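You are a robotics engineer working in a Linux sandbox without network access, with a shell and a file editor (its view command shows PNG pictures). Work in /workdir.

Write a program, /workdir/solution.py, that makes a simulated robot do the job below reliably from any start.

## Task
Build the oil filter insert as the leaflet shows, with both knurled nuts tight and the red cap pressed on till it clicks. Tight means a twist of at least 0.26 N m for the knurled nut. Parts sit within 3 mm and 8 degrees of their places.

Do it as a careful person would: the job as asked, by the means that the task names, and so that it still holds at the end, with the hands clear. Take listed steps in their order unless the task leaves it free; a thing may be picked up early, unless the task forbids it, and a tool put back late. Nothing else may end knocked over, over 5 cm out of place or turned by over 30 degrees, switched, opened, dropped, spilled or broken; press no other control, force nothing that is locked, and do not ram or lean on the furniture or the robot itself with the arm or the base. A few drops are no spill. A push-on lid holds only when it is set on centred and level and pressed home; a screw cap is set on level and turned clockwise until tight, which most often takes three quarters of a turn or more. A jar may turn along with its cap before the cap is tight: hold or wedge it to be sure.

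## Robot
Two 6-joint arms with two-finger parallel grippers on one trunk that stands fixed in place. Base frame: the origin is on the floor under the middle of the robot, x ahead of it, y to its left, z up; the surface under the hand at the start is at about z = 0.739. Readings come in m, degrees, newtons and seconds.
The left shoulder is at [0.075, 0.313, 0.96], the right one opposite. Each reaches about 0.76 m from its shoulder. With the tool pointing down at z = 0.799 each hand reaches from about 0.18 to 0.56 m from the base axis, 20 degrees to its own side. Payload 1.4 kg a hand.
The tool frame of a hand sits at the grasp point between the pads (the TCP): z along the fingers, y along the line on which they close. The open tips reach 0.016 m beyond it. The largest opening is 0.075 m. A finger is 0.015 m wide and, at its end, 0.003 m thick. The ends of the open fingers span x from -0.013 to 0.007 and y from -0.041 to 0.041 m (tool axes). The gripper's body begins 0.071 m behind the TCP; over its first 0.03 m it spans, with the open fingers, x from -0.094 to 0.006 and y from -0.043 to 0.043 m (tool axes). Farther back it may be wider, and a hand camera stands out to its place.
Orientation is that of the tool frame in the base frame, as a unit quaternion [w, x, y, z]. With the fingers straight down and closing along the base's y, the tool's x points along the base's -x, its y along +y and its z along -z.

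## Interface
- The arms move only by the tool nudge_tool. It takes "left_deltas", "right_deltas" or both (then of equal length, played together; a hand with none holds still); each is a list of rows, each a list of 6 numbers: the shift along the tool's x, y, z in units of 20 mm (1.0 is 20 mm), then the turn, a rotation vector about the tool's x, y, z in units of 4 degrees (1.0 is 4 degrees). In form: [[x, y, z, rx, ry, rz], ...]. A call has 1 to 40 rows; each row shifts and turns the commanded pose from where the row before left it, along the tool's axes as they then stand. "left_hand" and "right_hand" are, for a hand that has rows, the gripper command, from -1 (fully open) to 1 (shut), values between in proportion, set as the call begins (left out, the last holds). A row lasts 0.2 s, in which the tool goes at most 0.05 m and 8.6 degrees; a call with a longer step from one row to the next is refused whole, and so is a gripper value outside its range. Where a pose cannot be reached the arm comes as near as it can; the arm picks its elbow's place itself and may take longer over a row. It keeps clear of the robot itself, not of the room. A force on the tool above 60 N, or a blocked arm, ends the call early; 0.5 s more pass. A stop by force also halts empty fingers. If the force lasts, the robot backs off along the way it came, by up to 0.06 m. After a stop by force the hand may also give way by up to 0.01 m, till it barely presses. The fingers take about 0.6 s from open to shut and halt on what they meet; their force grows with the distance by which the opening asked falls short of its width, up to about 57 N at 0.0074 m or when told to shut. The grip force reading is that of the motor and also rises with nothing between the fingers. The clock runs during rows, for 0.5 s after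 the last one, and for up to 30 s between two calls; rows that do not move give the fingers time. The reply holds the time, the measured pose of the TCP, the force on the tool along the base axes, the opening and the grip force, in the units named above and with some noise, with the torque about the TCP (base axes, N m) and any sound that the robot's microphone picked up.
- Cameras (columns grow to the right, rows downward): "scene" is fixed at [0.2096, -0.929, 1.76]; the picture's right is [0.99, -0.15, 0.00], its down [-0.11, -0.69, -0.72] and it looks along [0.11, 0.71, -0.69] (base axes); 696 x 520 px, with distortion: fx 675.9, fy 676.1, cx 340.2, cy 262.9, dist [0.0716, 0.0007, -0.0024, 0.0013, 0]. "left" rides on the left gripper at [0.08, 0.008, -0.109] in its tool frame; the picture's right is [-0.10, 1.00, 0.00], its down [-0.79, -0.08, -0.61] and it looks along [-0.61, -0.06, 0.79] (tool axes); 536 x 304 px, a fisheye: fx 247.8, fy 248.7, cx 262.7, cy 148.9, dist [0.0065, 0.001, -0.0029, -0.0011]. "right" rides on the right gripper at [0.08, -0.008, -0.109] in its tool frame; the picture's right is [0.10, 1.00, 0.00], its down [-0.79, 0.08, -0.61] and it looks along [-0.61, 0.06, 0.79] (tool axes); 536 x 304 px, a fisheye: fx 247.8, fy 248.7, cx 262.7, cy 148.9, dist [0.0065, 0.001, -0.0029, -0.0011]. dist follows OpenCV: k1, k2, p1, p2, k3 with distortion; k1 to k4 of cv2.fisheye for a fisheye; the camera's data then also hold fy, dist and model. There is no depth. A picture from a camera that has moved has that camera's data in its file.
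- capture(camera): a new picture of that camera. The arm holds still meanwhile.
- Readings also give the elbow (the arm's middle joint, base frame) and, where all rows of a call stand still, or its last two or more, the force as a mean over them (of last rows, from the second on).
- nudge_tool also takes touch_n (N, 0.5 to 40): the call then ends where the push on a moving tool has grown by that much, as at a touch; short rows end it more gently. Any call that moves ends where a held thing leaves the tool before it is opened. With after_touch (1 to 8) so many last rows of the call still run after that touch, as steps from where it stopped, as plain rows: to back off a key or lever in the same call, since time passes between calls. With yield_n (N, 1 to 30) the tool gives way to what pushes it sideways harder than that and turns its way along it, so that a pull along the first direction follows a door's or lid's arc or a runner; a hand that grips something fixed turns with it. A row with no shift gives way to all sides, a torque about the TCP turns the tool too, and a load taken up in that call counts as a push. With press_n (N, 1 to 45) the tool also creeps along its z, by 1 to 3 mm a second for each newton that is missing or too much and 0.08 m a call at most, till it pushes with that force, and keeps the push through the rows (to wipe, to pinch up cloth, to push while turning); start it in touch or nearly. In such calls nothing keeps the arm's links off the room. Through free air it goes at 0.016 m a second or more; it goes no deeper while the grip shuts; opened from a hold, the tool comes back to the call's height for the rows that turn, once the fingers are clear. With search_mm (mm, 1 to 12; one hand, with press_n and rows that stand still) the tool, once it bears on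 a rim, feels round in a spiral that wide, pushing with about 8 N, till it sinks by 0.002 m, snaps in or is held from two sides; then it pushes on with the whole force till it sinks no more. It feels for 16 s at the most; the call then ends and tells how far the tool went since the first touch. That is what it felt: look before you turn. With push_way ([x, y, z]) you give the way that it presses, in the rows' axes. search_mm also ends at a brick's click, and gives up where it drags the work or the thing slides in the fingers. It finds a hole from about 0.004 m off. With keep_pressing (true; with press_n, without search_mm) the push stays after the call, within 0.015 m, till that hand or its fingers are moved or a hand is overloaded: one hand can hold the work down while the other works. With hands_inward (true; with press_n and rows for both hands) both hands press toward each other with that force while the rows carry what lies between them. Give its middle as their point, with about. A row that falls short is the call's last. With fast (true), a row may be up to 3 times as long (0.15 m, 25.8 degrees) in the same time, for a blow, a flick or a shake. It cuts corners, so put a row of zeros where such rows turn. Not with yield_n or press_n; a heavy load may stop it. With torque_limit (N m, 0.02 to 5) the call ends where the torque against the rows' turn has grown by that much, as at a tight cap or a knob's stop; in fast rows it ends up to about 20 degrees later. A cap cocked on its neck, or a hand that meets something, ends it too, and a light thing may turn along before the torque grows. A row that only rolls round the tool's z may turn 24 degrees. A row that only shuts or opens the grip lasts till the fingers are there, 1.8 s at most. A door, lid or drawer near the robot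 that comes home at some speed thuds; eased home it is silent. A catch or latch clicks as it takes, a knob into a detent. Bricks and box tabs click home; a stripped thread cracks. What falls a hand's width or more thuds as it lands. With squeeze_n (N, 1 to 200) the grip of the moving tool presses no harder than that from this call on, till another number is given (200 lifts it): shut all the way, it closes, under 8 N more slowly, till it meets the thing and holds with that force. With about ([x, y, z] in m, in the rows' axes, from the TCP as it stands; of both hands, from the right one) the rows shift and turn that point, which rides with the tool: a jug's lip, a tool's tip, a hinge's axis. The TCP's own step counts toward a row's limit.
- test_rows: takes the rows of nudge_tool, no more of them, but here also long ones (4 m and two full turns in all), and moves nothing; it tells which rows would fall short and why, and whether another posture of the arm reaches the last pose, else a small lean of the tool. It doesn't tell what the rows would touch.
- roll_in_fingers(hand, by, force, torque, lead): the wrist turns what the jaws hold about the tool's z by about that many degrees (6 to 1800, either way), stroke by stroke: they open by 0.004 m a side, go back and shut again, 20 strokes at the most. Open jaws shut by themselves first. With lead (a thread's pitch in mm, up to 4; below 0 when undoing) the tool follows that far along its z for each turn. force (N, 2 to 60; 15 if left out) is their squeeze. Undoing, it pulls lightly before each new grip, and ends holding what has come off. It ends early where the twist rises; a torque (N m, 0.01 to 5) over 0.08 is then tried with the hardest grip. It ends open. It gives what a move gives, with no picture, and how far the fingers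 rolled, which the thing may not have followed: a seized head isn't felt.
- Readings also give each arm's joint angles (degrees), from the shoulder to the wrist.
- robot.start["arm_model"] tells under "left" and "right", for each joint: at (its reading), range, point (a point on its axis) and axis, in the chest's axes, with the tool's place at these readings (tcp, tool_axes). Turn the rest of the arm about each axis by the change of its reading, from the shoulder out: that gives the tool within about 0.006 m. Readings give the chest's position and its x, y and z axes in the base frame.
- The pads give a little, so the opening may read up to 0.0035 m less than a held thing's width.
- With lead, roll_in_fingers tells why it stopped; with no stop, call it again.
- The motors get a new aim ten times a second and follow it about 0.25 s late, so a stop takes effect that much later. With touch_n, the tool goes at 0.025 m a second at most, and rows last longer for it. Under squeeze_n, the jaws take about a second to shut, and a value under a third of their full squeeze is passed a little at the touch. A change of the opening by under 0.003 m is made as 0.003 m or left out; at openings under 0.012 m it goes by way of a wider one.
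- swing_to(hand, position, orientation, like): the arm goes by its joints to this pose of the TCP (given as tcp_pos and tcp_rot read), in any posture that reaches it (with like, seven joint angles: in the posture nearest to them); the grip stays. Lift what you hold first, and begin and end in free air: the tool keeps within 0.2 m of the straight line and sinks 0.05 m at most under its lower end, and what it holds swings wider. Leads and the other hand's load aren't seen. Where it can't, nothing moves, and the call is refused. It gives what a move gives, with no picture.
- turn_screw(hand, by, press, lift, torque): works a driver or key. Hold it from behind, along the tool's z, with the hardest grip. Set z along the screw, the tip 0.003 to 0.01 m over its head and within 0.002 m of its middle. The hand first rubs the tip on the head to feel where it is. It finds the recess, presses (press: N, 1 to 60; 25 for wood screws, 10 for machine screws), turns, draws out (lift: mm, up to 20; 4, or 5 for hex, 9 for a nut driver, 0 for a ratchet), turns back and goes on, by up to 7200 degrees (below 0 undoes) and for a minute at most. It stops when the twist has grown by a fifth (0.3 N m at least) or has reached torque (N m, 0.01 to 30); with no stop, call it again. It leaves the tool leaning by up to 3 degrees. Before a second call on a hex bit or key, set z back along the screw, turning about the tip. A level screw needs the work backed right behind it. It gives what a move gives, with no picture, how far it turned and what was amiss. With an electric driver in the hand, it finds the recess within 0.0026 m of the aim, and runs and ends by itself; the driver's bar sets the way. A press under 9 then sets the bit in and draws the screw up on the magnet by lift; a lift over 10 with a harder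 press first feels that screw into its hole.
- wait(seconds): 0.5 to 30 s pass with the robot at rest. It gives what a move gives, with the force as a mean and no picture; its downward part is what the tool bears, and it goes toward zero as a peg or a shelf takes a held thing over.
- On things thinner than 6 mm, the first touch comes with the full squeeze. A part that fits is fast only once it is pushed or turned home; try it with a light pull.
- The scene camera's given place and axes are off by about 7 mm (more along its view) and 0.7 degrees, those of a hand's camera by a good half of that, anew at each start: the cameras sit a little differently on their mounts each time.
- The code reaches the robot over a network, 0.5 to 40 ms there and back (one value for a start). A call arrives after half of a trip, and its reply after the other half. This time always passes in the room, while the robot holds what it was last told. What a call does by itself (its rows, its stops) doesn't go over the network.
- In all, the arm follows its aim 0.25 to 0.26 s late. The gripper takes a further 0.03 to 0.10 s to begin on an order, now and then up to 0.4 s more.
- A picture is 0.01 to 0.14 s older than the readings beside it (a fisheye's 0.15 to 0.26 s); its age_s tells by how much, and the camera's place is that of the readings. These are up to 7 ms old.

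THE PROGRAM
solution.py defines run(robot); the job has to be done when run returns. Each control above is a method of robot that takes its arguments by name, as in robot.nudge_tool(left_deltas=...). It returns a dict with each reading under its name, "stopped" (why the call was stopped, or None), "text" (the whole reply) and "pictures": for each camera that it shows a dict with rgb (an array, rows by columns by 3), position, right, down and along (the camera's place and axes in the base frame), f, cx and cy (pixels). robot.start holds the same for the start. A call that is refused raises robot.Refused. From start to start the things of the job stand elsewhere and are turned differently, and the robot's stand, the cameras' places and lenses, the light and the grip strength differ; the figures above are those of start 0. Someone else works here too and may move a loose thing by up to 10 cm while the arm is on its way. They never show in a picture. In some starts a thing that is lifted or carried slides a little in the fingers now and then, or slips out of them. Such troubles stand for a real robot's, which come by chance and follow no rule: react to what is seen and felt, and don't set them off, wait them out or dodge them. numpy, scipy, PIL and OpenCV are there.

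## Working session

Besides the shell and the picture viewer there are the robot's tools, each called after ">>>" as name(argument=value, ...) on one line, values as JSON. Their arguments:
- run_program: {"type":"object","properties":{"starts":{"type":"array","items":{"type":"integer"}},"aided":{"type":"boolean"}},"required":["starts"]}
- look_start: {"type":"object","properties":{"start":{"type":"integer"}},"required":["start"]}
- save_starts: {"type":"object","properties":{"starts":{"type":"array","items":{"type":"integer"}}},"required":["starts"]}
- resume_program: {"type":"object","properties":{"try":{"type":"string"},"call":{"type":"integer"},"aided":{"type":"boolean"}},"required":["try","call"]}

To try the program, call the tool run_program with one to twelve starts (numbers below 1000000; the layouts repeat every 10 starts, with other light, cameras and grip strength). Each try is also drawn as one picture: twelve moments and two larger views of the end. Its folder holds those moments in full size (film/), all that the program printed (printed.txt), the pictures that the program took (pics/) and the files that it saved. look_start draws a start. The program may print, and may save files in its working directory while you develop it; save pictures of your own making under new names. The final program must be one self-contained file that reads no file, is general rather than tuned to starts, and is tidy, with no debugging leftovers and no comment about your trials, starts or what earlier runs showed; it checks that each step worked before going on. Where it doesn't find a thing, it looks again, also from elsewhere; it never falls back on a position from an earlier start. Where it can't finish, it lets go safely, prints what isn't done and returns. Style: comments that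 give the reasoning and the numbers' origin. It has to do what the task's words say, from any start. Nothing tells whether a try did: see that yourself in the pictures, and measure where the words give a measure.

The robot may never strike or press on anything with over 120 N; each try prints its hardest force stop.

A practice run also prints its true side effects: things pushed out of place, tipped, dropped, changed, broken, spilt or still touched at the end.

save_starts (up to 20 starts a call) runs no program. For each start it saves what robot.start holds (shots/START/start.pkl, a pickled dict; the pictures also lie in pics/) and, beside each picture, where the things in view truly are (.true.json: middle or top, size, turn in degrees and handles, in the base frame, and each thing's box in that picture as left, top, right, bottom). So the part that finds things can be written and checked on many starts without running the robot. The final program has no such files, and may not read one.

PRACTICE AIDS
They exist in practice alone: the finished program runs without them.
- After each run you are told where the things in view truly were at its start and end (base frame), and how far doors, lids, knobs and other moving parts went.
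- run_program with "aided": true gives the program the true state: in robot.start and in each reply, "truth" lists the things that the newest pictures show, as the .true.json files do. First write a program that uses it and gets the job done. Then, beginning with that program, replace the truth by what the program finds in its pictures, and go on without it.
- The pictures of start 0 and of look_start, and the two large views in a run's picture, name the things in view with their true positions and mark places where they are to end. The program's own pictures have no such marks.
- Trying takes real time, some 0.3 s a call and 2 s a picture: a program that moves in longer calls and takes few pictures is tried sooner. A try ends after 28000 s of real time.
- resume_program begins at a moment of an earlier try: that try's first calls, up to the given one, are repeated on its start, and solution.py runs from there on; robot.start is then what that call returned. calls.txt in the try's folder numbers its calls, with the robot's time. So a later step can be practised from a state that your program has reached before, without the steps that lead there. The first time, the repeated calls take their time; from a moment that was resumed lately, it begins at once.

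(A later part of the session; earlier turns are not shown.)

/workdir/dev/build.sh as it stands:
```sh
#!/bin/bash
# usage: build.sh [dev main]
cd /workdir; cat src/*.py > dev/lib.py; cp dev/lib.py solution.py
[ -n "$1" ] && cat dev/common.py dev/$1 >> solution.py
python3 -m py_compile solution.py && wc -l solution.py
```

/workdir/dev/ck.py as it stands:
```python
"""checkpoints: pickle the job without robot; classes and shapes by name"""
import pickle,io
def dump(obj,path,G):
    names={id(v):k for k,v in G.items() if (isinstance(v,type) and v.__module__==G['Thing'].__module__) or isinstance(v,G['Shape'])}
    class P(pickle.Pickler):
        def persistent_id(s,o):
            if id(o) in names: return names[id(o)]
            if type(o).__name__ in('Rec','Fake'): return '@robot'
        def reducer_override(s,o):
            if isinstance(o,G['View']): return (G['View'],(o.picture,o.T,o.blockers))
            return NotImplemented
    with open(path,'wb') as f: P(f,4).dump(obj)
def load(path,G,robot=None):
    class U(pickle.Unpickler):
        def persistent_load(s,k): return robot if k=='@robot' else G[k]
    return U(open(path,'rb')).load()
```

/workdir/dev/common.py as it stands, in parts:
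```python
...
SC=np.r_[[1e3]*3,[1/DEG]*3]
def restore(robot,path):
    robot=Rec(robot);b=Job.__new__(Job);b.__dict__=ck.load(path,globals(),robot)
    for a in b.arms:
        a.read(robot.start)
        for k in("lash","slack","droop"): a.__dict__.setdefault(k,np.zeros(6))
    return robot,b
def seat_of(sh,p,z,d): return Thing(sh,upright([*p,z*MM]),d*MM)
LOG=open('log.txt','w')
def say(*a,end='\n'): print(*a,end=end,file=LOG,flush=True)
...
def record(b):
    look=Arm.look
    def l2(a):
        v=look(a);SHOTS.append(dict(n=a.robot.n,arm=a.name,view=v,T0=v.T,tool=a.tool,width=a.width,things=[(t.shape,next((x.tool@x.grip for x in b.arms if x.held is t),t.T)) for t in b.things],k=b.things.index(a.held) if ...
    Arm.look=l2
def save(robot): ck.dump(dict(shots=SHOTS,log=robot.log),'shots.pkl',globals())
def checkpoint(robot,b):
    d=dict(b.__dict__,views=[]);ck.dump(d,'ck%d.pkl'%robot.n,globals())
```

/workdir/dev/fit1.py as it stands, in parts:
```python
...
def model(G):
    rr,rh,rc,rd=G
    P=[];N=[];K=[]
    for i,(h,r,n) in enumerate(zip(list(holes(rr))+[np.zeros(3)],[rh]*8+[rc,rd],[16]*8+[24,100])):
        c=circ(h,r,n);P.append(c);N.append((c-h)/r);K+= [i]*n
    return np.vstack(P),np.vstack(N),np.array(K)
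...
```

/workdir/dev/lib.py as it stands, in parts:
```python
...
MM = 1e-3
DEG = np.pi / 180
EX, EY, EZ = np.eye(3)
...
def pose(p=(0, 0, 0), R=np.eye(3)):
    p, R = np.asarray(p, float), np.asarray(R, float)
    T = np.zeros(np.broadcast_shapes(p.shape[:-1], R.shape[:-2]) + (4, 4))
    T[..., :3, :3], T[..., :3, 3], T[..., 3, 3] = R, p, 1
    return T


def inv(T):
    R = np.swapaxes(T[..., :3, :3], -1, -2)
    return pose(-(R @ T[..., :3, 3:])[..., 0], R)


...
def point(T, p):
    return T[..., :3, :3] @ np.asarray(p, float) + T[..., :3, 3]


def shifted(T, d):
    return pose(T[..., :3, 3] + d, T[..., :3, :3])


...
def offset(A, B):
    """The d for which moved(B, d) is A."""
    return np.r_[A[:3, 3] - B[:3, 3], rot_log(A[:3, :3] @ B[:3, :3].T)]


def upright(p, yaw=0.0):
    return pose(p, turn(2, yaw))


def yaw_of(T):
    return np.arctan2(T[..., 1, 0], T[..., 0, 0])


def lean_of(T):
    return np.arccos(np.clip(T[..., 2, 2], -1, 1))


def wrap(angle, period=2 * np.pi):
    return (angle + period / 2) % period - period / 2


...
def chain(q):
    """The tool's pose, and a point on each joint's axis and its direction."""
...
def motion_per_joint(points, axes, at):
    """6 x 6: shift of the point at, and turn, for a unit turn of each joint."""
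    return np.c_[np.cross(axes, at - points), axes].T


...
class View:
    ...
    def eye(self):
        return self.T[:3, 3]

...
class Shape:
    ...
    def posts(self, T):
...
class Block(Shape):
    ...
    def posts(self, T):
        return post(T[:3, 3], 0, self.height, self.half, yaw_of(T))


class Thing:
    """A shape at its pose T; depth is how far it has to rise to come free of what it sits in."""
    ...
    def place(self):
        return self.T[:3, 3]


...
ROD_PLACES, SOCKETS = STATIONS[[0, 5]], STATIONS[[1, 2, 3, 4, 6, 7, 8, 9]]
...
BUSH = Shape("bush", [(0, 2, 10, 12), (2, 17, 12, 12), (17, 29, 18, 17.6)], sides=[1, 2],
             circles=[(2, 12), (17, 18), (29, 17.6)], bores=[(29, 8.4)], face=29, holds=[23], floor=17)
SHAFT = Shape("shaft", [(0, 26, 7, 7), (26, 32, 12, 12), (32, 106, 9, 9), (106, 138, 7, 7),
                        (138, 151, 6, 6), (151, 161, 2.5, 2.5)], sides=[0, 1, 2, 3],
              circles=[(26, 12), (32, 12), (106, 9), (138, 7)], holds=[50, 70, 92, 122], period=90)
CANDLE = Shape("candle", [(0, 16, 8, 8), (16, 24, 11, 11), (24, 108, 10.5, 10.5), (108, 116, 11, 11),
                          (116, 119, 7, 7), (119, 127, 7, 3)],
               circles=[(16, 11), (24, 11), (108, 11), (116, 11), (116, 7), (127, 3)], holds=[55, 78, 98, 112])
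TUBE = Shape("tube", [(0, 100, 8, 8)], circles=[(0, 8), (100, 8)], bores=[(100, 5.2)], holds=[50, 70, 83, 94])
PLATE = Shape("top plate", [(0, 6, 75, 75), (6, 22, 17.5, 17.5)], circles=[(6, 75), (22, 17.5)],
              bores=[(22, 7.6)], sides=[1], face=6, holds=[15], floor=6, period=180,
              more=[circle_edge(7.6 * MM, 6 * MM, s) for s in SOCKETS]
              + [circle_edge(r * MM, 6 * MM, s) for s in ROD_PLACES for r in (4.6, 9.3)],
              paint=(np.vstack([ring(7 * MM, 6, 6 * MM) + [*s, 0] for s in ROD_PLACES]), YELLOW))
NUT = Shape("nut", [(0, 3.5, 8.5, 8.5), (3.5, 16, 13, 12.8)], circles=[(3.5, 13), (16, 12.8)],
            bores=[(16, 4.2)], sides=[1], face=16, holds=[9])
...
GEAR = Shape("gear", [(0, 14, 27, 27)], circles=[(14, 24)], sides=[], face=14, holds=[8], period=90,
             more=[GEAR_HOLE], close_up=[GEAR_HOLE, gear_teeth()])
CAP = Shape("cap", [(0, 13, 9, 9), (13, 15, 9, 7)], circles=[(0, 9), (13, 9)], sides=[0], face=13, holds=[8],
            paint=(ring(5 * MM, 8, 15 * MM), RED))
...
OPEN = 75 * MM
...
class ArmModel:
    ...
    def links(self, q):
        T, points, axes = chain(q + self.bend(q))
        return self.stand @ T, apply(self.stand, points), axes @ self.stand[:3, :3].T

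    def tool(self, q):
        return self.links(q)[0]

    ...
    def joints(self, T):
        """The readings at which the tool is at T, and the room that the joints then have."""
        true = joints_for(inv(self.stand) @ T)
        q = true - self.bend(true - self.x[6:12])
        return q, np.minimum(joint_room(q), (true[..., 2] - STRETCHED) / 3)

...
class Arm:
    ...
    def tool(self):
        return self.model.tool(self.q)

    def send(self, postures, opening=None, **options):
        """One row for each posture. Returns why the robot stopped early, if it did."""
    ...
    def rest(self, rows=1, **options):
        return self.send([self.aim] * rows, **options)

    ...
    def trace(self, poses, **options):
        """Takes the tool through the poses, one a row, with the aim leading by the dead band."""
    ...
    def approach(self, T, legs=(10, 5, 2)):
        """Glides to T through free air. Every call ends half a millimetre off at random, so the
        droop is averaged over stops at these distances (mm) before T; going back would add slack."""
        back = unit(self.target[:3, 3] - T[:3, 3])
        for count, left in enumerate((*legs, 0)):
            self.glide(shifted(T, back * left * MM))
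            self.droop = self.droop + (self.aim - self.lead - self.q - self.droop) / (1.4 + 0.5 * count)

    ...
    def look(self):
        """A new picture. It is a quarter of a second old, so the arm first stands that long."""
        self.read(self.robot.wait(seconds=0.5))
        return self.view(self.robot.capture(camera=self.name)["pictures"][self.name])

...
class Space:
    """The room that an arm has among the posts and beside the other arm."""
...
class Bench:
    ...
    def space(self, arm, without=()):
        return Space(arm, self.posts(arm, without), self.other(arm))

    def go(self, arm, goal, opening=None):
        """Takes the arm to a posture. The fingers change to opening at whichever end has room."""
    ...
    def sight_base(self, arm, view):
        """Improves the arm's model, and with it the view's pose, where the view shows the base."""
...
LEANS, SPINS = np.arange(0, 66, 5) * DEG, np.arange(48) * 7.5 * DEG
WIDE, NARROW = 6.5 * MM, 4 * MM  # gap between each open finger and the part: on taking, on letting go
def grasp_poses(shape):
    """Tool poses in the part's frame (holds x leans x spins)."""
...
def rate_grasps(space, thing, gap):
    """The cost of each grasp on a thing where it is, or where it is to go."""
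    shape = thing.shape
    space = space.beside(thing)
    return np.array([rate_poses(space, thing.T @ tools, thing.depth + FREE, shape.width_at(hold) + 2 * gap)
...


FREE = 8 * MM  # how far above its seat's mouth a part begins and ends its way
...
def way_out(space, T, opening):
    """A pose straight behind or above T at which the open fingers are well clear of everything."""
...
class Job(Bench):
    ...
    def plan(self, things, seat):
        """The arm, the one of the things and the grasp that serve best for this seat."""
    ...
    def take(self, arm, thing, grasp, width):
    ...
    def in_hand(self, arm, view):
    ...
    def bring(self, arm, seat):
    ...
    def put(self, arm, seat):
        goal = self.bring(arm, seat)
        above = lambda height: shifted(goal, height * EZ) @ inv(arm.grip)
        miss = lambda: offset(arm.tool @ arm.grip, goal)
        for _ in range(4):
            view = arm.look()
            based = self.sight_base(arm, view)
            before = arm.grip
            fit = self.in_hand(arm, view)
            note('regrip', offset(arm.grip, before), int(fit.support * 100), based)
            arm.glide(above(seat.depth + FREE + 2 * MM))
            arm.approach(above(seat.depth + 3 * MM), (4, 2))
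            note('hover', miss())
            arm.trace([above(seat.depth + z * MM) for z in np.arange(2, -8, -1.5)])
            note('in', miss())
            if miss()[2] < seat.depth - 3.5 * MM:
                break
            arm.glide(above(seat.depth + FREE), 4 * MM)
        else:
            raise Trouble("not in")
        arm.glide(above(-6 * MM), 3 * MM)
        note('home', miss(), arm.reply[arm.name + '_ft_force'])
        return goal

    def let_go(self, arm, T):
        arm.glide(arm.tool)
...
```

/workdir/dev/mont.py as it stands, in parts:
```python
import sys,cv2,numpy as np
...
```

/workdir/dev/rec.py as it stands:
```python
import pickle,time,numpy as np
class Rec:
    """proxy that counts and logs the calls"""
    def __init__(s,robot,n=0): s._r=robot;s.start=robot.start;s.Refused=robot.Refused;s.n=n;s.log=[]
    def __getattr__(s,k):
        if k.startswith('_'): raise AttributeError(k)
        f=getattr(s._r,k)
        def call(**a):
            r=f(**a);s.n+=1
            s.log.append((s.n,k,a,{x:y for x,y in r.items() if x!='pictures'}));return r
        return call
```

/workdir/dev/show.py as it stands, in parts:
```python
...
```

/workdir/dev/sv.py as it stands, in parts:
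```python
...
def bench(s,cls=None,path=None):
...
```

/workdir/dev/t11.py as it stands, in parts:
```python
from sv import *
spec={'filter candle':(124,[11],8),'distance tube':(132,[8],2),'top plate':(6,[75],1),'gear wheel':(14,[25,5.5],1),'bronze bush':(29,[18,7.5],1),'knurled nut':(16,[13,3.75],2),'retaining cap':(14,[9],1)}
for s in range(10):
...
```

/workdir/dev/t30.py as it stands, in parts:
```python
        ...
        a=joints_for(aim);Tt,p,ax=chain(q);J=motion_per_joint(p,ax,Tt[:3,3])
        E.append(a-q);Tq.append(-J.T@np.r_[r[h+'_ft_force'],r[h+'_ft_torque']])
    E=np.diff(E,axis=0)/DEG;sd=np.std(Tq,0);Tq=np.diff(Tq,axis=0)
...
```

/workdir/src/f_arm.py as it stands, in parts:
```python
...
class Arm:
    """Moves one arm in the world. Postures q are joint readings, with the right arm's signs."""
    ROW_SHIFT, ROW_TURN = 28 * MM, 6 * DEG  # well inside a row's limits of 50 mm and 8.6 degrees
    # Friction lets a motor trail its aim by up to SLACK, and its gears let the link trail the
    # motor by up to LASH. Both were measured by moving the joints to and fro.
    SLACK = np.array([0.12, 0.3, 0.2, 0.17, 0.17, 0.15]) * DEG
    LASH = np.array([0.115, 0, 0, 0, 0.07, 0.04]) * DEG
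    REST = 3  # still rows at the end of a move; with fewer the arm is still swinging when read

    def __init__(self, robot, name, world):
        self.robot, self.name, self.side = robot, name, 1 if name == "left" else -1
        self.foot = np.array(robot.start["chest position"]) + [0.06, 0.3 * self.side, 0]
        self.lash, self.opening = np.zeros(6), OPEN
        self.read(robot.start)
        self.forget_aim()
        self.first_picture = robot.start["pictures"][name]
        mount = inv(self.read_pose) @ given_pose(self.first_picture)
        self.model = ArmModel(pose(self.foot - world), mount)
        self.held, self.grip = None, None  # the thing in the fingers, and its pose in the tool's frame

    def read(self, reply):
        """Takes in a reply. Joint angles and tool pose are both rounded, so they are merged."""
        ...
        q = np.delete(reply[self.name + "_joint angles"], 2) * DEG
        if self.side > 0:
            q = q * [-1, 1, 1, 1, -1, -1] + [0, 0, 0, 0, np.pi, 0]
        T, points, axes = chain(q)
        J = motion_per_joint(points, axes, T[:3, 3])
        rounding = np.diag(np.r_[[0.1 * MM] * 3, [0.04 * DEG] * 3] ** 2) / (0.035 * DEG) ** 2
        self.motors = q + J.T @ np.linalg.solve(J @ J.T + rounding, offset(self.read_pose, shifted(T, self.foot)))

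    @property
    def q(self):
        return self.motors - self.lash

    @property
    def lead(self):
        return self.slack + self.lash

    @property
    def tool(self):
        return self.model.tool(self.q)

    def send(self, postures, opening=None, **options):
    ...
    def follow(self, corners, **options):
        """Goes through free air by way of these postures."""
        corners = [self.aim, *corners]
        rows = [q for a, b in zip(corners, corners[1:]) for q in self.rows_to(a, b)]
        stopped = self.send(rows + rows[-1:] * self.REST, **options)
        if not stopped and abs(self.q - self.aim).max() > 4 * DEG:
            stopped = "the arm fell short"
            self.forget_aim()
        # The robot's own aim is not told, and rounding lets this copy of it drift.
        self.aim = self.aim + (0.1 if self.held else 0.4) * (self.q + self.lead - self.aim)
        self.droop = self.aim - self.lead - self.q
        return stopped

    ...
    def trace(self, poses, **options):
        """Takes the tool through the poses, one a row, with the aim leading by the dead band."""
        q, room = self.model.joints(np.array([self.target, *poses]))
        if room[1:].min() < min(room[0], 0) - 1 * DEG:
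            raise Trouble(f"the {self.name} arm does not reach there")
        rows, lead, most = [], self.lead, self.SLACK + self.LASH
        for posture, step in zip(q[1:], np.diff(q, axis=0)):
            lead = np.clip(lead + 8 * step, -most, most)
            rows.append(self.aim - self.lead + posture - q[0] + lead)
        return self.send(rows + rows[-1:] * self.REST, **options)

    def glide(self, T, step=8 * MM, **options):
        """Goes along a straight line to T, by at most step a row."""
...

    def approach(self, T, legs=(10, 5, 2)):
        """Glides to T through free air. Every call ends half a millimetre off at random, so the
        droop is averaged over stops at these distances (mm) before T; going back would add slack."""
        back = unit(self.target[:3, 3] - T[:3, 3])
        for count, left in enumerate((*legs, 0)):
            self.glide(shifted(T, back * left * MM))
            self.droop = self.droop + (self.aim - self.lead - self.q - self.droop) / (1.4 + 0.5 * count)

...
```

```bash
cd /workdir/dev; ls ../runs/017_start4/ck* ../runs/017_start6/ck* | tr '\n' ' '; cat > t31.py <<'E'
from sv import *
import glob
S=lambda sh,p,z,d:Thing(sh,upright([*p,z*MM]),d*MM)
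seats=[S(BUSH,(0,0),23,17),S(SHAFT,(0,0),26,26)]+[S(CANDLE,p,24,16) for p in SOCKETS]+[S(TUBE,p,40,122) for p in ROD_PLACES]+[S(PLATE,(0,0),140,47)]
for s in range(10):
    b=bench(0,Job,min(glob.glob(f'../runs/017_start{s}/ck*'),key=lambda f:int(f.split('ck')[-1][:-4])));done=[]
    for seat in seats:
        th=[t for t in b.things if t.shape is seat.shape and t not in done][0];th.T=seat.T;done.append(th)
    for p in ROD_PLACES:
        print(s,end=' ')
        for arm in b.arms:
            c=rate_grasps(Space(arm,b.posts(arm)),S(NUT,p,148,0),NARROW)[0]
            print(arm.name[0],(c<0.8).sum(1),end=' ')
        print()
E
python3 t31.py
```

```text
../runs/017_start4/ck102.pkl ../runs/017_start4/ck126.pkl ../runs/017_start4/ck150.pkl ../runs/017_start4/ck174.pkl ../runs/017_start4/ck201.pkl ../runs/017_start4/ck226.pkl ../runs/017_start4/ck251.pkl ../runs/017_start4/ck283.pkl ../runs/017_start4/ck309.pkl ../runs/017_start4/ck334.pkl ../runs/017_start4/ck358.pkl ../runs/017_start4/ck384.pkl ../runs/017_start4/ck409.pkl ../runs/017_start4/ck434.pkl ../runs/017_start6/ck105.pkl ../runs/017_start6/ck129.pkl ../runs/017_start6/ck154.pkl ../runs/017_start6/ck179.pkl ../runs/017_start6/ck212.pkl ../runs/017_start6/ck237.pkl ../runs/017_start6/ck270.pkl ../runs/017_start6/ck294.pkl ../runs/017_start6/ck319.pkl ../runs/017_start6/ck345.pkl ../runs/017_start6/ck369.pkl ../runs/017_start6/ck395.pkl ../runs/017_start6/ck420.pkl ../runs/017_start6/ck445.pkl 0 l [13 31 28 26 25 24 24 23 23 23 22 21 21 21] r [ 0  0  0  0  0  0  0 10 12 14 16 13 14 12] 
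0 l [ 0  0  0  0 10 15 17 18 19 20 20 16 16 13] r [ 0  0  0  0 15 18 19 20 21 21 21 21 20 20] 
1 l [ 0  0  0  0  0  0  7 11 14 15 16 17 17 17] r [ 0  0  0  0  0  0  0  0  0  6  9  8 10  9] 
1 l [ 0  0  0  0  0  0  0  0  3  9 11 10 11 11] r [ 0  0  0  0  0  0  7 11 14 15 17 17 17 18] 
2 l [ 0  0  0  0  5 13 16 17 18 19 19 19 19 19] r [0 0 0 0 0 0 0 0 0 0 7 7 9 9] 
2 l [ 0  0  0  0  0  0  0  9 12 14 15 13 14 12] r [ 0  0  0  0  0  0  0  9 13 14 15 17 17 17] 
3 l [32 32 30 30 30 28 27 26 25 24 24 20 20 20] r [ 0  0  0  0  0  0  0  0  0  7 10  9 11  9] 
3 l [12 32 29 26 25 24 24 23 23 23 22 18 18 15] r [ 0  0  0  0  0  7 13 15 17 17 18 19 19 19] 
4 l [ 4  0 18 21 22 22 22 22 22 22 22 21 21 20] r [ 0  0  0  0  0  6 12 15 16 17 17 15 15 12] 
4 l [ 0  0  0  0  0  8 13 15 17 17 18 16 15 13] r [ 6  0 22 22 22 22 22 22 22 22 22 22 22 20] 
5 l [ 0  0  0  0 13 17 19 19 19 20 21 20 20 20] r [ 0  0  0  0  0  0  0  0  8 11 13 11 13 11] 
5 l [ 0  0  0  0  0  0  6 12 14 15 16 14 15 13] r [ 0  0  0  0  0 12 15 17 18 18 19 19 19 19] 
6 l [ 0  0  0  0  0  0  7 11 14 15 16 17 17 18] r [ 0  0  0  0  0  0  0  0  7 11 13 11 12 10] 
6 l [ 0  0  0  0  0  0  0  0  0  8 10  9 11 10] r [ 0  0  0  0  0  6 12 14 16 18 18 18 18 18] 
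7 l [ 6  0 20 22 23 23 23 22 22 22 22 20 20 20] r [ 0  0  0  0  0  0  0  0  0  6  9  8 10  9] 
7 l [ 0  0  0  0  0 11 14 16 17 18 19 16 15 13] r [ 0  0  0  0  0  0  7 11 13 15 17 17 17 18] 
8 l [ 0  0  0  0 15 18 19 20 20 20 20 20 20 20] r [ 0  0  0  0  0  0  6 10 14 15 16 13 14 12] 
8 l [ 0  0  0  0  0  0  7 11 14 15 16 14 15 13] r [ 0  0  0 13 18 20 21 21 21 21 21 21 21 20] 
9 l [ 0  0  0  0  0  0  9 13 15 16 17 18 18 18] r [ 0  0  0  0  0  0  0  8 12 14 15 13 13 12] 
9 l [ 0  0  0  0  0  0  0  0  0  5  9  8 10  9] r [ 0  0  0  0  0 10 14 16 17 18 18 18 18 18] 
```

```bash
cd /workdir; cat > dev/main_b.py <<'E'
def run(robot):
    robot,b=restore(robot,'/workdir/runs/017_start4/ck434.pkl');robot.n=434;record(b);S=seat_of;np.set_printoptions(precision=2)
    def tr(name='knurled nut'):
        r=robot.capture(camera='scene');return [(t['centre'],t.get('tilt'),t.get('yaw')) for t in r['truth'] if t['name']==name and t['centre'][2]>.8]
    def st(arm):
        r=arm.reply;return 'z %.1f'%((arm.tool@arm.grip)[2,3]*1e3),r[arm.name+'_ft_force'],r[arm.name+'_ft_torque'],r['stopped'] or '',{k:v for k,v in r.items() if 'sound' in k or 'hear' in k} or ''
    try:
        seat=S(NUT,ROD_PLACES[1],146,16)
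        arm,th,g,w=b.plan([t for t in b.things if t.shape is NUT],seat)
        b.take(arm,th,g,w);b.in_hand(arm,arm.look());b.put(arm,seat);say();say(st(arm),tr(),list(arm.reply))
        T=upright([*seat.place[:2],(arm.tool@arm.grip)[2,3]]);b.let_go(arm,T);say(tr());checkpoint(robot,b)
        c=rate_grasps(Space(arm,b.posts(arm,[th])),S(NUT,ROD_PLACES[1],148,0),NARROW)[0][6];hs=np.sort(wrap(SPINS[c<.5]));say(hs/DEG)
        g=grasp_poses(NUT)[0,6,0];mid=hs.mean();at=lambda h:upright(th.place,mid+h*DEG)@g
        b.go(arm,arm.model.joints(way_out(b.space(arm),at(60),36*MM))[0],36*MM);arm.approach(at(60))
        for k in range(14):
            arm.rest(5,opening=0);arm.grip=inv(g);say('grip',robot.n,st(arm))
            for h in range(60,-60,-20):
                s=arm.trace([at(h-x) for x in (5,10,15,20)],torque_limit=0.3);say(h-20,st(arm))
                if s: break
            say(tr())
            if s: break
            th.T[2,3]=(arm.tool@arm.grip)[2,3]
            arm.rest(4,opening=36*MM);arm.trace([at(x) for x in range(-54,61,6)])
        say('tight',robot.n);checkpoint(robot,b)
        a0=arm.aim;E=[];Q=[]
        for j in range(6):
            for d in (1,-1,0):
                arm.send([a0+d*np.eye(6)[j]*(2 if j<3 else 4)*DEG]*4);Tt,p,ax=chain(arm.q);J=motion_per_joint(p,ax,Tt[:3,3]);r=arm.reply
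                E.append((arm.aim-arm.motors)[j]);Q.append((-J.T@np.r_[r[arm.name+'_mean force'],r[arm.name+'_ft_torque']])[j])
            say(j,np.array(E[-3:])/DEG,np.array(Q[-3:]),(Q[-3]-Q[-2])/(E[-3]-E[-2]))
        T0=arm.tool;c=pose(th.place)
        for x in range(2,41,2):
            arm.trace([c@upright((0,0,0),-x*DEG)@inv(c)@T0]);say(x,'%.1f'%(offset(arm.tool,T0)[5]/DEG),st(arm),tr() if x%8==0 else '')
    finally: save(robot)
E
dev/build.sh main_b.py
```

```text
1500 solution.py
```

>>> resume_program(try="017_start4", call=434, aided=true)

```text
start 4: the program ran to its end; ended at 1257 s after 212 calls; force stops 0; side effects: none; picture: runs/020_start4/film.png
truly, at the start (base frame, m): filter candle middle [0.325, 0.239, 0.807], turned -107.0 degrees; filter candle middle [0.378, 0.223, 0.807], turned -107.0 degrees; filter candle middle [0.308, 0.186, 0.807], turned -107.0 degrees; filter candle middle [0.362, 0.169, 0.807], turned -107.0 degrees; filter candle middle [0.452, -0.162, 0.807], turned -92.0 degrees; filter candle middle [0.508, -0.164, 0.807], turned -92.0 degrees; filter candle middle [0.45, -0.218, 0.807], turned -92.0 degrees; filter candle middle [0.506, -0.22, 0.807], turned -92.0 degrees; distance tube middle [0.415, 0.426, 0.818], turned -75.0 degrees; distance tube middle [0.444, 0.314, 0.818], turned -75.0 degrees; bronze bush middle [0.561, 0.118, 0.75], turned -82.0 degrees; drive shaft middle [0.43, 0.37, 0.822], turned -75.0 degrees; top plate middle [0.439, -0.354, 0.747], turned -99.0 degrees; gear wheel middle [0.305, -0.095, 0.743], turned -133.0 degrees; retaining cap middle [0.326, 0.014, 0.743], turned -164.0 degrees; knurled nut middle [0.303, -0.349, 0.744], turned 39.0 degrees
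truly, at the end (base frame, m): filter candle middle [0.535, 0.01, 0.823], turned -135.0 degrees; filter candle middle [0.515, 0.041, 0.823], turned -123.0 degrees; filter candle middle [0.533, -0.027, 0.823], turned -92.0 degrees; filter candle middle [0.445, 0.046, 0.823], turned -147.0 degrees; filter candle middle [0.438, -0.05, 0.823], turned -85.0 degrees; filter candle middle [0.508, -0.056, 0.823], turned -84.0 degrees; filter candle middle [0.421, 0.018, 0.823], turned 108.0 degrees; filter candle middle [0.419, -0.019, 0.823], turned -88.0 degrees; distance tube middle [0.482, 0.055, 0.826], turned -95.0 degrees; distance tube middle [0.473, -0.065, 0.826], turned -102.0 degrees; bronze bush middle [0.477, -0.004, 0.773], turned -60.0 degrees; drive shaft middle [0.477, -0.004, 0.842], turned -81.0 degrees; top plate middle [0.477, -0.004, 0.887], turned -94.0 degrees; gear wheel middle [0.305, -0.095, 0.743], turned -133.0 degrees; retaining cap middle [0.326, 0.014, 0.743], turned -164.0 degrees; knurled nut middle [0.473, -0.064, 0.892], turned -140.0 degrees
```

```bash
cd /workdir; cut -c1-260 runs/020_start4/log.txt | sed "s/, '', '')//; s/'//g"
```

```text
 seen 1.6,-0.3,-0.0 84 at 0.5,-0.3,0.7 regrip -0.8,0.2,0.9 80 False hover 0.1,-1.2,17.6 in 0.8,-0.1,12.5 home 0.7,1.2,6.6 [3.6, 1.4, 4.7]
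(z 152.6, [3.6, 1.4, 4.7], [0.11, 0.33, 0.01] [([0.473, -0.064, 0.898], 0, 109.0)] [stopped, text, clock, left_tcp_pos, left_tcp_rot, left_ft_force, left_mean force, left_ft_torque, left_width, left_finger_force, left_joint angl
[([0.473, -0.064, 0.898], 0, 109.0)]
[-45.  -37.5 -30.  -22.5 -15.   -7.5   0.    7.5  15.   22.5  30.   37.5  45.   52.5  60.   67.5  75.   82.5  90.   97.5 105.  112.5]
grip 464 (z 152.3, [-2.4, 0.2, 0.3], [0.01, -0.01, 0.01]
40 (z 152.2, [2.8, 1.8, 0.7], [-0.19, -0.11, 0.05]
20 (z 152.2, [0.1, 0.8, -0.8], [-0.17, -0.13, 0.1]
0 (z 152.1, [2.0, 1.0, -0.3], [-0.19, 0.11, 0.04]
-20 (z 151.7, [-1.5, -0.7, 0.4], [-0.12, -0.08, 0.07]
-40 (z 151.6, [-0.8, -1.8, -0.4], [-0.21, 0.25, 0.07]
-60 (z 152.0, [-0.8, -0.7, -1.1], [-0.11, 0.01, -0.01]
[([0.473, -0.064, 0.897], 0, -12.0)]
grip 474 (z 152.2, [-2.8, 0.2, 0.2], [-0.04, -0.12, -0.01]
40 (z 152.3, [1.7, 0.4, 1.2], [0.12, -0.17, 0.06]
20 (z 152.1, [1.3, 0.9, -0.8], [0.04, -0.16, 0.02]
0 (z 152.0, [2.2, 0.1, 0.7], [0.1, -0.13, 0.07]
-20 (z 151.8, [-0.9, -0.8, 1.0], [-0.03, -0.06, 0.0]
-40 (z 151.9, [-2.1, -2.8, 0.0], [0.04, -0.01, 0.09]
-60 (z 152.0, [-0.5, -1.4, -0.4], [-0.16, 0.28, 0.07]
[([0.473, -0.064, 0.897], 0, -132.0)]
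grip 484 (z 151.7, [-2.4, -0.4, 0.0], [0.06, -0.19, -0.04]
40 (z 151.7, [2.4, 0.9, -0.7], [-0.05, -0.02, 0.06]
20 (z 151.5, [2.2, 1.0, 0.0], [0.02, -0.19, 0.07]
0 (z 151.4, [0.3, -0.3, 0.3], [0.05, -0.09, 0.05]
-20 (z 151.5, [-2.8, -2.1, -0.8], [0.08, 0.0, 0.06]
-40 (z 151.4, [-1.3, -1.2, -0.4], [0.08, -0.08, 0.12]
-60 (z 151.5, [-0.2, -1.3, 0.1], [0.11, 0.0, 0.01]
[([0.473, -0.064, 0.896], 0, 106.0)]
grip 494 (z 152.8, [-2.8, 0.2, 0.1], [0.0, -0.07, -0.02]
40 (z 152.8, [2.6, 1.3, 0.2], [-0.15, 0.15, 0.03]
20 (z 152.7, [-0.4, 0.5, -0.4], [0.01, -0.12, 0.07]
0 (z 152.5, [2.8, 1.5, 0.1], [-0.32, 0.14, 0.06]
-20 (z 152.2, [-2.9, -1.5, 1.1], [0.02, -0.23, 0.04]
-40 (z 152.2, [-2.0, -3.6, -0.4], [0.1, -0.16, 0.07]
-60 (z 152.3, [-0.7, -2.2, 0.3], [-0.08, 0.17, 0.05]
[([0.473, -0.064, 0.896], 0, -14.0)]
grip 504 (z 154.4, [-1.1, -0.5, 0.2], [-0.02, 0.04, -0.04]
40 (z 154.5, [3.0, -0.2, 1.2], [0.09, 0.04, 0.03]
20 (z 154.4, [2.1, 1.7, -0.3], [-0.19, 0.07, 0.02]
0 (z 154.3, [2.4, 1.7, 1.3], [0.02, -0.02, 0.02]
-20 (z 154.1, [-2.2, -1.6, -0.1], [-0.23, 0.05, 0.04]
-40 (z 154.2, [-1.9, -3.1, 0.6], [0.11, -0.04, 0.04]
-60 (z 153.9, [-2.0, -2.2, -1.4], [-0.11, 0.17, 0.08]
[([0.473, -0.064, 0.896], 0, -133.0)]
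grip 514 (z 155.6, [1.9, 0.7, 0.9], [0.01, 0.09, -0.03]
40 (z 155.6, [1.8, 0.8, 0.5], [0.08, -0.18, 0.05]
20 (z 155.5, [2.7, 0.5, 0.9], [-0.03, 0.15, 0.03]
0 (z 155.5, [-0.7, 0.3, -0.7], [-0.1, -0.09, 0.01]
-20 (z 155.1, [-2.3, -2.5, -0.2], [-0.2, 0.03, 0.03]
-40 (z 155.1, [-2.2, -2.7, -0.2], [0.11, 0.02, 0.05]
-60 (z 155.2, [-2.7, -2.4, -0.3], [0.06, -0.06, 0.01]
[([0.473, -0.064, 0.895], 0, 106.0)]
grip 524 (z 156.9, [1.2, 1.3, 0.7], [-0.06, -0.01, 0.01]
40 (z 156.8, [3.1, 1.3, 0.0], [-0.09, -0.02, -0.01]
20 (z 156.6, [1.1, 0.4, -0.1], [-0.06, -0.06, 0.05]
0 (z 156.7, [-0.1, -0.5, 0.2], [0.08, -0.05, 0.05]
-20 (z 156.5, [-3.1, -1.8, 0.1], [0.07, -0.2, 0.09]
-40 (z 156.4, [-3.5, -3.0, -1.1], [0.13, -0.27, 0.02]
-60 (z 156.6, [-3.4, -3.1, -1.7], [0.06, -0.21, 0.06]
[([0.473, -0.064, 0.895], 0, -15.0)]
grip 534 (z 158.4, [-2.1, -0.7, 0.0], [-0.08, 0.1, -0.02]
40 (z 158.4, [3.1, 1.4, 1.2], [-0.11, 0.07, 0.07]
20 (z 158.2, [1.5, -0.1, 0.8], [-0.03, 0.01, 0.02]
0 (z 158.3, [2.9, 0.4, 1.4], [0.0, 0.16, 0.05]
-20 (z 158.0, [-2.2, -2.2, -0.3], [0.01, 0.12, 0.06]
-40 (z 157.9, [-2.5, -1.8, 0.3], [0.03, -0.12, 0.07]
-60 (z 158.0, [-1.2, -2.7, -0.4], [0.1, 0.05, 0.02]
[([0.473, -0.064, 0.894], 0, -136.0)]
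grip 544 (z 159.2, [1.6, 0.6, 1.9], [-0.09, 0.04, -0.03]
40 (z 159.2, [1.2, -0.2, -0.4], [0.16, -0.06, 0.02]
20 (z 159.0, [1.4, 0.3, 1.0], [0.0, 0.11, 0.06]
0 (z 159.1, [3.2, 1.6, -0.3], [-0.01, 0.09, 0.04]
-20 (z 158.8, [-3.0, -4.0, -0.2], [0.21, -0.15, 0.03]
-40 (z 158.6, [-2.0, -2.8, -0.2], [0.09, -0.01, 0.03]
-60 (z 158.8, [-3.0, -3.0, 0.1], [0.25, -0.2, 0.0]
[([0.473, -0.064, 0.894], 0, 103.0)]
grip 554 (z 159.9, [1.7, -0.1, 1.7], [-0.01, 0.01, -0.02]
40 (z 159.8, [2.3, 0.3, 0.5], [-0.02, -0.03, 0.06]
20 (z 159.9, [2.1, 0.0, 0.7], [-0.03, 0.15, 0.03]
0 (z 159.7, [3.1, -0.1, 0.3], [0.05, 0.06, 0.04]
-20 (z 159.5, [-0.3, -1.6, 0.7], [-0.03, 0.07, 0.02]
-40 (z 159.5, [0.7, -0.9, 1.3], [0.19, 0.0, 0.0]
-60 (z 159.5, [-1.7, -2.8, 1.0], [0.15, 0.08, 0.05]
[([0.473, -0.064, 0.893], 0, -16.0)]
grip 564 (z 160.2, [-0.4, 0.4, 1.3], [0.08, -0.04, 0.03]
40 (z 160.4, [3.1, 1.3, 0.4], [0.05, 0.17, 0.06]
20 (z 160.3, [3.2, 1.5, 0.5], [-0.08, 0.15, -0.02]
0 (z 160.2, [-0.1, -0.9, -0.6], [0.08, -0.04, 0.05]
-20 (z 160.0, [-1.2, -1.6, 0.2], [-0.01, 0.15, 0.08]
-40 (z 159.9, [0.8, -1.0, 1.3], [0.12, 0.06, 0.02]
-60 (z 160.0, [-3.0, -4.2, -0.6], [0.18, -0.04, 0.0]
[([0.473, -0.064, 0.893], 0, -137.0)]
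grip 574 (z 160.7, [-1.5, -0.1, 0.7], [0.05, -0.2, -0.03]
40 (z 160.9, [2.7, 0.0, 0.7], [0.0, 0.05, 0.04]
20 (z 160.5, [2.4, 0.8, 0.7], [-0.11, 0.11, 0.0]
0 (z 160.5, [2.7, 1.5, 0.6], [-0.11, 0.12, -0.04]
-20 (z 160.4, [-2.2, -2.7, 0.0], [0.15, -0.06, 0.07]
-40 (z 160.4, [-2.3, -3.1, 0.4], [0.17, -0.09, 0.01]
-60 (z 160.6, [-2.6, -2.6, -0.2], [0.05, 0.04, 0.01]
[([0.473, -0.064, 0.893], 0, 103.0)]
grip 584 (z 160.7, [-3.7, -1.4, 0.8], [0.01, -0.02, 0.0]
40 (z 160.7, [3.8, 1.5, 1.1], [-0.08, 0.16, 0.03]
20 (z 160.6, [1.9, 0.4, -0.7], [-0.07, 0.11, -0.02]
0 (z 160.5, [1.4, -0.5, 1.2], [0.13, -0.05, 0.05]
-20 (z 160.5, [-1.6, -2.2, 0.3], [0.08, -0.1, 0.03]
-40 (z 160.5, [-3.3, -2.7, 0.2], [0.24, -0.08, -0.02]
-60 (z 160.4, [-2.5, -3.4, 0.4], [0.17, 0.01, 0.05]
[([0.473, -0.064, 0.892], 0, -17.0)]
grip 594 (z 160.3, [-3.6, -2.0, 0.1], [-0.05, 0.16, 0.0]
40 (z 160.4, [3.3, -0.6, 1.2], [0.11, 0.16, 0.05]
20 (z 160.4, [1.8, -1.0, 0.3], [0.17, -0.03, 0.03]
0 (z 160.1, [0.4, -0.9, 0.5], [0.22, -0.01, 0.04]
-20 (z 160.2, [-3.0, -2.5, 0.1], [0.24, -0.1, 0.05]
-40 (z 160.1, [-2.1, -2.5, 0.3], [0.23, 0.0, 0.04]
-60 (z 160.1, [-3.6, -5.4, 0.4], [0.46, -0.23, -0.02]
[([0.473, -0.064, 0.892], 0, -138.0)]
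tight 603
0 [-0.23 -0.19 -0.04] [ 0.58 -0.34 -0.06] -1207.627697053641
1 [-0.01 -0.55  0.06] [-0.03 -0.15 -0.06] 12.582967891788227
2 [0.41 0.9  0.84] [ 1.3  -0.91  1.09] -259.95413251983683
3 [ 1.65 -2.84  0.74] [ 0.55 -0.52  0.41] 13.616069603540934
4 [ 0.65 -0.18  0.07] [ 0.05 -0.08  0.02] 8.567765285940952
5 [-0.46 -0.66 -0.1 ] [-0.16  0.06 -0.11] -62.37509244463321
2 -2.5 (z 157.6, [-0.1, -0.5, -0.7], [0.02, 0.04, -0.01] 
4 -4.4 (z 158.5, [3.0, 0.3, -0.8], [0.03, -0.01, 0.0] 
6 -6.3 (z 160.6, [2.6, 0.9, 0.6], [0.01, -0.02, -0.01] 
8 -8.3 (z 160.4, [1.7, 0.8, 0.4], [0.0, 0.01, 0.03] [([0.473, -0.064, 0.892], 0, -140.0)]
10 -10.3 (z 161.3, [1.8, 0.8, 0.3], [0.06, 0.04, 0.0] 
12 -12.1 (z 160.5, [2.5, 0.5, 0.2], [0.04, 0.03, 0.02] 
14 -14.2 (z 160.6, [3.4, 0.7, -0.3], [0.01, 0.05, -0.03] 
16 -16.1 (z 160.3, [2.8, 1.1, 0.6], [0.01, 0.01, 0.03] [([0.473, -0.064, 0.892], 0, -140.0)]
18 -18.0 (z 160.2, [2.4, 0.2, 0.4], [0.04, 0.01, 0.03] 
20 -20.3 (z 161.5, [-0.4, -1.2, -0.9], [0.04, 0.01, 0.03] 
22 -22.2 (z 160.4, [2.3, 1.0, -0.1], [0.04, 0.03, 0.02] 
24 -24.1 (z 160.2, [2.9, 0.1, 0.7], [0.03, 0.01, 0.03] [([0.473, -0.064, 0.892], 0, -140.0)]
26 -26.0 (z 160.1, [2.8, 0.7, 0.2], [0.0, 0.04, 0.02] 
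28 -28.2 (z 159.9, [3.2, 0.0, 1.8], [-0.01, 0.01, 0.04] 
30 -30.3 (z 159.9, [0.9, 0.5, -0.6], [-0.01, 0.04, 0.03] 
32 -32.2 (z 161.6, [-0.2, -0.1, -0.6], [0.03, 0.02, 0.0] [([0.473, -0.064, 0.892], 0, -140.0)]
34 -34.3 (z 161.0, [1.8, -0.5, -0.1], [0.02, 0.02, 0.0] 
36 -36.1 (z 161.1, [0.6, -0.4, -0.9], [0.02, 0.0, 0.01] 
38 -38.3 (z 160.1, [2.4, 1.7, 0.2], [0.0, 0.05, 0.03] 
40 -40.2 (z 159.9, [3.3, 0.5, 0.5], [-0.03, -0.01, 0.04] [([0.473, -0.064, 0.892], 0, -140.0)]
```

```bash
cd /workdir; python3 - <<'E'
s=open('src/f_arm.py').read()
s=s.replace('''    REST = 3  #''','''    STIFFNESS = np.array([150, 150, 150, 12, 10, 10])  # N m per radian, from torque against deflection
    REST = 3  #''')
s=s.replace('''        self.lash, self.opening = np.zeros(6), OPEN
''','''        self.lash, self.opening = np.zeros(6), OPEN
        self.load = 0.0  # the upward force on the held thing that the aim allows for
''')
s=s.replace('''    @property
    def target(self):
        """Where the tool would be if nothing touched it."""
        return self.model.tool(self.aim - self.lead - self.droop)
''','''    def strain(self, q):
        """How far the soft joints give way to the load at the posture q."""
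        if not self.held:
            return np.zeros(6)
        T, points, axes = self.model.links(q)
        middle = point(T @ self.grip, self.held.shape.height / 2 * EZ)
        return motion_per_joint(points, axes, middle)[2] * self.load / self.STIFFNESS

    @property
    def meant(self):
        """The posture that the aim stands for; droop is by how much the arm misses it."""
        return self.aim - self.lead - self.strain(self.q)

    @property
    def target(self):
        """Where the tool would be if nothing but the load acted on it."""
        return self.model.tool(self.meant - self.droop)

    def bear(self, load, step=1.0):
        """Takes up a load by step newtons a row, without moving. A load below 0 presses down."""
        rows, unloaded = int(abs(load - self.load) / step) + 2, self.aim - self.strain(self.q)
        self.load = load
        ramp = list(np.linspace(self.aim, unloaded + self.strain(self.q), rows))
        return self.send(ramp[1:] + ramp[-1:] * self.REST)
''')
s=s.replace("corners = [self.aim, *corners]","corners = [self.aim, *(q + self.strain(q) for q in corners)]")
s=s.replace("abs(self.q - self.aim).max() > 4 * DEG","abs(self.q - self.meant).max() > 4 * DEG")
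s=s.replace('''(self.q + self.lead - self.aim)
        self.droop = self.aim - self.lead - self.q''','''(self.q - self.meant)
        self.droop = self.meant - self.q''')
s=s.replace("rows.append(self.aim - self.lead + posture - q[0] + lead)","rows.append(self.meant + posture - q[0] + lead + self.strain(posture))")
s=s.replace("(self.aim - self.lead - self.q - self.droop)","(self.meant - self.q - self.droop)")
open('src/f_arm.py','w').write(s)
s=open('dev/common.py').read()
s=s.replace("    return robot,b\n","        a.__dict__.setdefault('load',0.)\n    return robot,b\n")
open('dev/common.py','w').write(s)
E
cat > dev/main_b.py <<'E'
def run(robot):
    robot,b=restore(robot,'/workdir/runs/017_start4/ck434.pkl');robot.n=434;record(b);S=seat_of;np.set_printoptions(precision=2)
    def tr(name='knurled nut'):
        r=robot.capture(camera='scene');return [(t['centre'],t.get('tilt'),t.get('yaw')) for t in r['truth'] if t['name'] in name and t['centre'][2]>.8]
    def st(arm):
        r=arm.reply;return 'z %.1f'%((arm.tool@arm.grip)[2,3]*1e3),r[arm.name+'_ft_force'],r[arm.name+'_ft_torque'],r['stopped'] or '',{k:v for k,v in r.items() if k[:4] not in('left','righ','ches','cloc','text','stop','trut','pict')} or ''
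    try:
        seat=S(NUT,ROD_PLACES[1],152,10)
        arm,th,g,w=b.plan([t for t in b.things if t.shape is NUT],seat)
        b.take(arm,th,g,w);b.in_hand(arm,arm.look());b.put(arm,seat);say();say(st(arm),tr())
        b.let_go(arm,upright([*seat.place[:2],.148]))
        g=grasp_poses(NUT)[0,6,0];mid=33*DEG;at=lambda h:upright(th.place,mid+h*DEG)@g
        b.go(arm,arm.model.joints(way_out(b.space(arm),at(60),36*MM))[0],36*MM);arm.approach(at(60))
        for k in range(18):
            arm.rest(4,opening=0);arm.grip=inv(g)
            s=arm.trace([at(h) for h in range(54,-61,-6)],torque_limit=0.3)
            if k>12 or s: say(k,robot.n,st(arm))
            if s: break
            arm.rest(3,opening=36*MM);arm.trace([at(x) for x in range(-54,61,6)]);arm.droop=(arm.droop+arm.meant-arm.q)/2
        say('tight',robot.n,tr());checkpoint(robot,b);arm.rest(3);say(st(arm))
        a0=arm.aim;E=[];Q=[]
        for j in range(6):
            for d in (1,-1):
                arm.send([a0+d*np.eye(6)[j]*(1.5 if j<3 else 5)*DEG*f for f in(0,.5,1,1,1,1)]);Tt,p,ax=chain(arm.q);J=motion_per_joint(p,ax,Tt[:3,3]);r=arm.reply
                E.append(arm.aim-arm.motors);Q.append(-J.T@np.r_[r[arm.name+'_mean force'],r[arm.name+'_ft_torque']])
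            say(j,(E[-2]-E[-1])/DEG,Q[-2]-Q[-1],(Q[-2]-Q[-1])[j]/(E[-2]-E[-1])[j])
        arm.send([a0]*4);T0=arm.tool;c=pose(th.place)
        for x in range(2,25,2):
            s=arm.trace([c@upright((0,0,0),-x*DEG)@inv(c)@T0]);say(x,'%.1f'%(offset(arm.tool,T0)[5]/DEG),st(arm),tr() if x%4==0 else '')
            if s: break
        arm.glide(arm.tool);arm.rest(4,opening=36*MM);arm.glide(way_out(b.space(arm),arm.tool,36*MM));checkpoint(robot,b)
        for seat,name in((S(GEAR,(0,0),164,13),'gear wheel drive shaft'),(S(CAP,(0,0),178,9),'retaining cap')):
            FREE0=FREE;far=Thing(seat.shape,seat.T,.187-seat.T[2,3])
            arm,th,g,w=b.plan([t for t in b.things if t.shape is seat.shape],far)
            b.take(arm,th,g,w);b.in_hand(arm,arm.look());goal=b.bring(arm,far);v=arm.look();b.sight_base(arm,v);b.in_hand(arm,v)
            above=lambda h:shifted(goal,h*MM*EZ)@inv(arm.grip);say();say(robot.n,arm.name,180-lean_of(g)/DEG,yaw_of(goal)/DEG,arm.width)
            d=seat.depth/MM;arm.approach(above(d+3),(4,2));say(offset(arm.tool@arm.grip,goal)*SC,tr(name));checkpoint(robot,b)
            arm.glide(above(d-8),1.5*MM);say(offset(arm.tool@arm.grip,goal)*SC,st(arm),tr(name))
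            if th.shape is GEAR:
                for y in (20,-20,45,-45,0):
                    arm.glide(upright((0,0,0),y*DEG)@above(d-8));say(y,st(arm),tr(name))
                arm.glide(above(-6),2*MM);say(st(arm),tr(name))
            else:
                for F in (3,6,10,14,18,23,28):
                    a0=arm.aim-arm.motors;s=arm.bear(-F);Tt,p,ax=chain(arm.q);J=motion_per_joint(p,ax,Tt[:3,3]);r=arm.reply
                    say(F,offset(arm.tool@arm.grip,goal)*SC,st(arm),(arm.aim-arm.motors)/DEG,-J.T@np.r_[r[arm.name+'_ft_force'],r[arm.name+'_ft_torque']],tr(name))
                    if s or r[arm.name+'_ft_force'][2]>32: break
                arm.bear(0,3)
            b.let_go(arm,goal);arm.look();say(tr(name))
    finally: save(robot)
E
dev/build.sh main_b.py
```

```text
1539 solution.py
```

>>> resume_program(try="017_start4", call=434, aided=true)

```text
start 4: the program ran to its end; ended at 1355 s after 230 calls; force stops 0; side effects: none; picture: runs/021_start4/film.png
truly, at the start (base frame, m): filter candle middle [0.325, 0.239, 0.807], turned -107.0 degrees; filter candle middle [0.378, 0.223, 0.807], turned -107.0 degrees; filter candle middle [0.308, 0.186, 0.807], turned -107.0 degrees; filter candle middle [0.362, 0.169, 0.807], turned -107.0 degrees; filter candle middle [0.452, -0.162, 0.807], turned -92.0 degrees; filter candle middle [0.508, -0.164, 0.807], turned -92.0 degrees; filter candle middle [0.45, -0.218, 0.807], turned -92.0 degrees; filter candle middle [0.506, -0.22, 0.807], turned -92.0 degrees; distance tube middle [0.415, 0.426, 0.818], turned -75.0 degrees; distance tube middle [0.444, 0.314, 0.818], turned -75.0 degrees; bronze bush middle [0.561, 0.118, 0.75], turned -82.0 degrees; drive shaft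 middle [0.43, 0.37, 0.822], turned -75.0 degrees; top plate middle [0.439, -0.354, 0.747], turned -99.0 degrees; gear wheel middle [0.305, -0.095, 0.743], turned -133.0 degrees; retaining cap middle [0.326, 0.014, 0.743], turned -164.0 degrees; knurled nut middle [0.303, -0.349, 0.744], turned 39.0 degrees
truly, at the end (base frame, m): filter candle middle [0.535, 0.01, 0.823], turned -142.0 degrees; filter candle middle [0.516, 0.041, 0.823], turned -127.0 degrees; filter candle middle [0.532, -0.026, 0.823], turned -88.0 degrees; filter candle middle [0.446, 0.047, 0.823], turned -150.0 degrees; filter candle middle [0.438, -0.051, 0.823], turned -85.0 degrees; filter candle middle [0.508, -0.056, 0.823], turned -84.0 degrees; filter candle middle [0.421, 0.018, 0.823], turned 107.0 degrees; filter candle middle [0.419, -0.02, 0.823], turned -90.0 degrees; distance tube middle [0.482, 0.055, 0.826], turned -95.0 degrees; bronze bush middle [0.476, -0.004, 0.773], turned 142.0 degrees; drive shaft middle [0.476, -0.004, 0.842], turned -96.0 degrees; top plate middle [0.477, -0.005, 0.887], turned -94.0 degrees; gear wheel middle [0.476, -0.005, 0.906], turned -96.0 degrees; retaining cap middle [0.476, -0.004, 0.921], turned -159.0 degrees; knurled nut middle [0.473, -0.064, 0.89], turned 125.0 degrees; knurled nut middle [0.273, 0.094, 0.744], turned 96.0 degrees
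```

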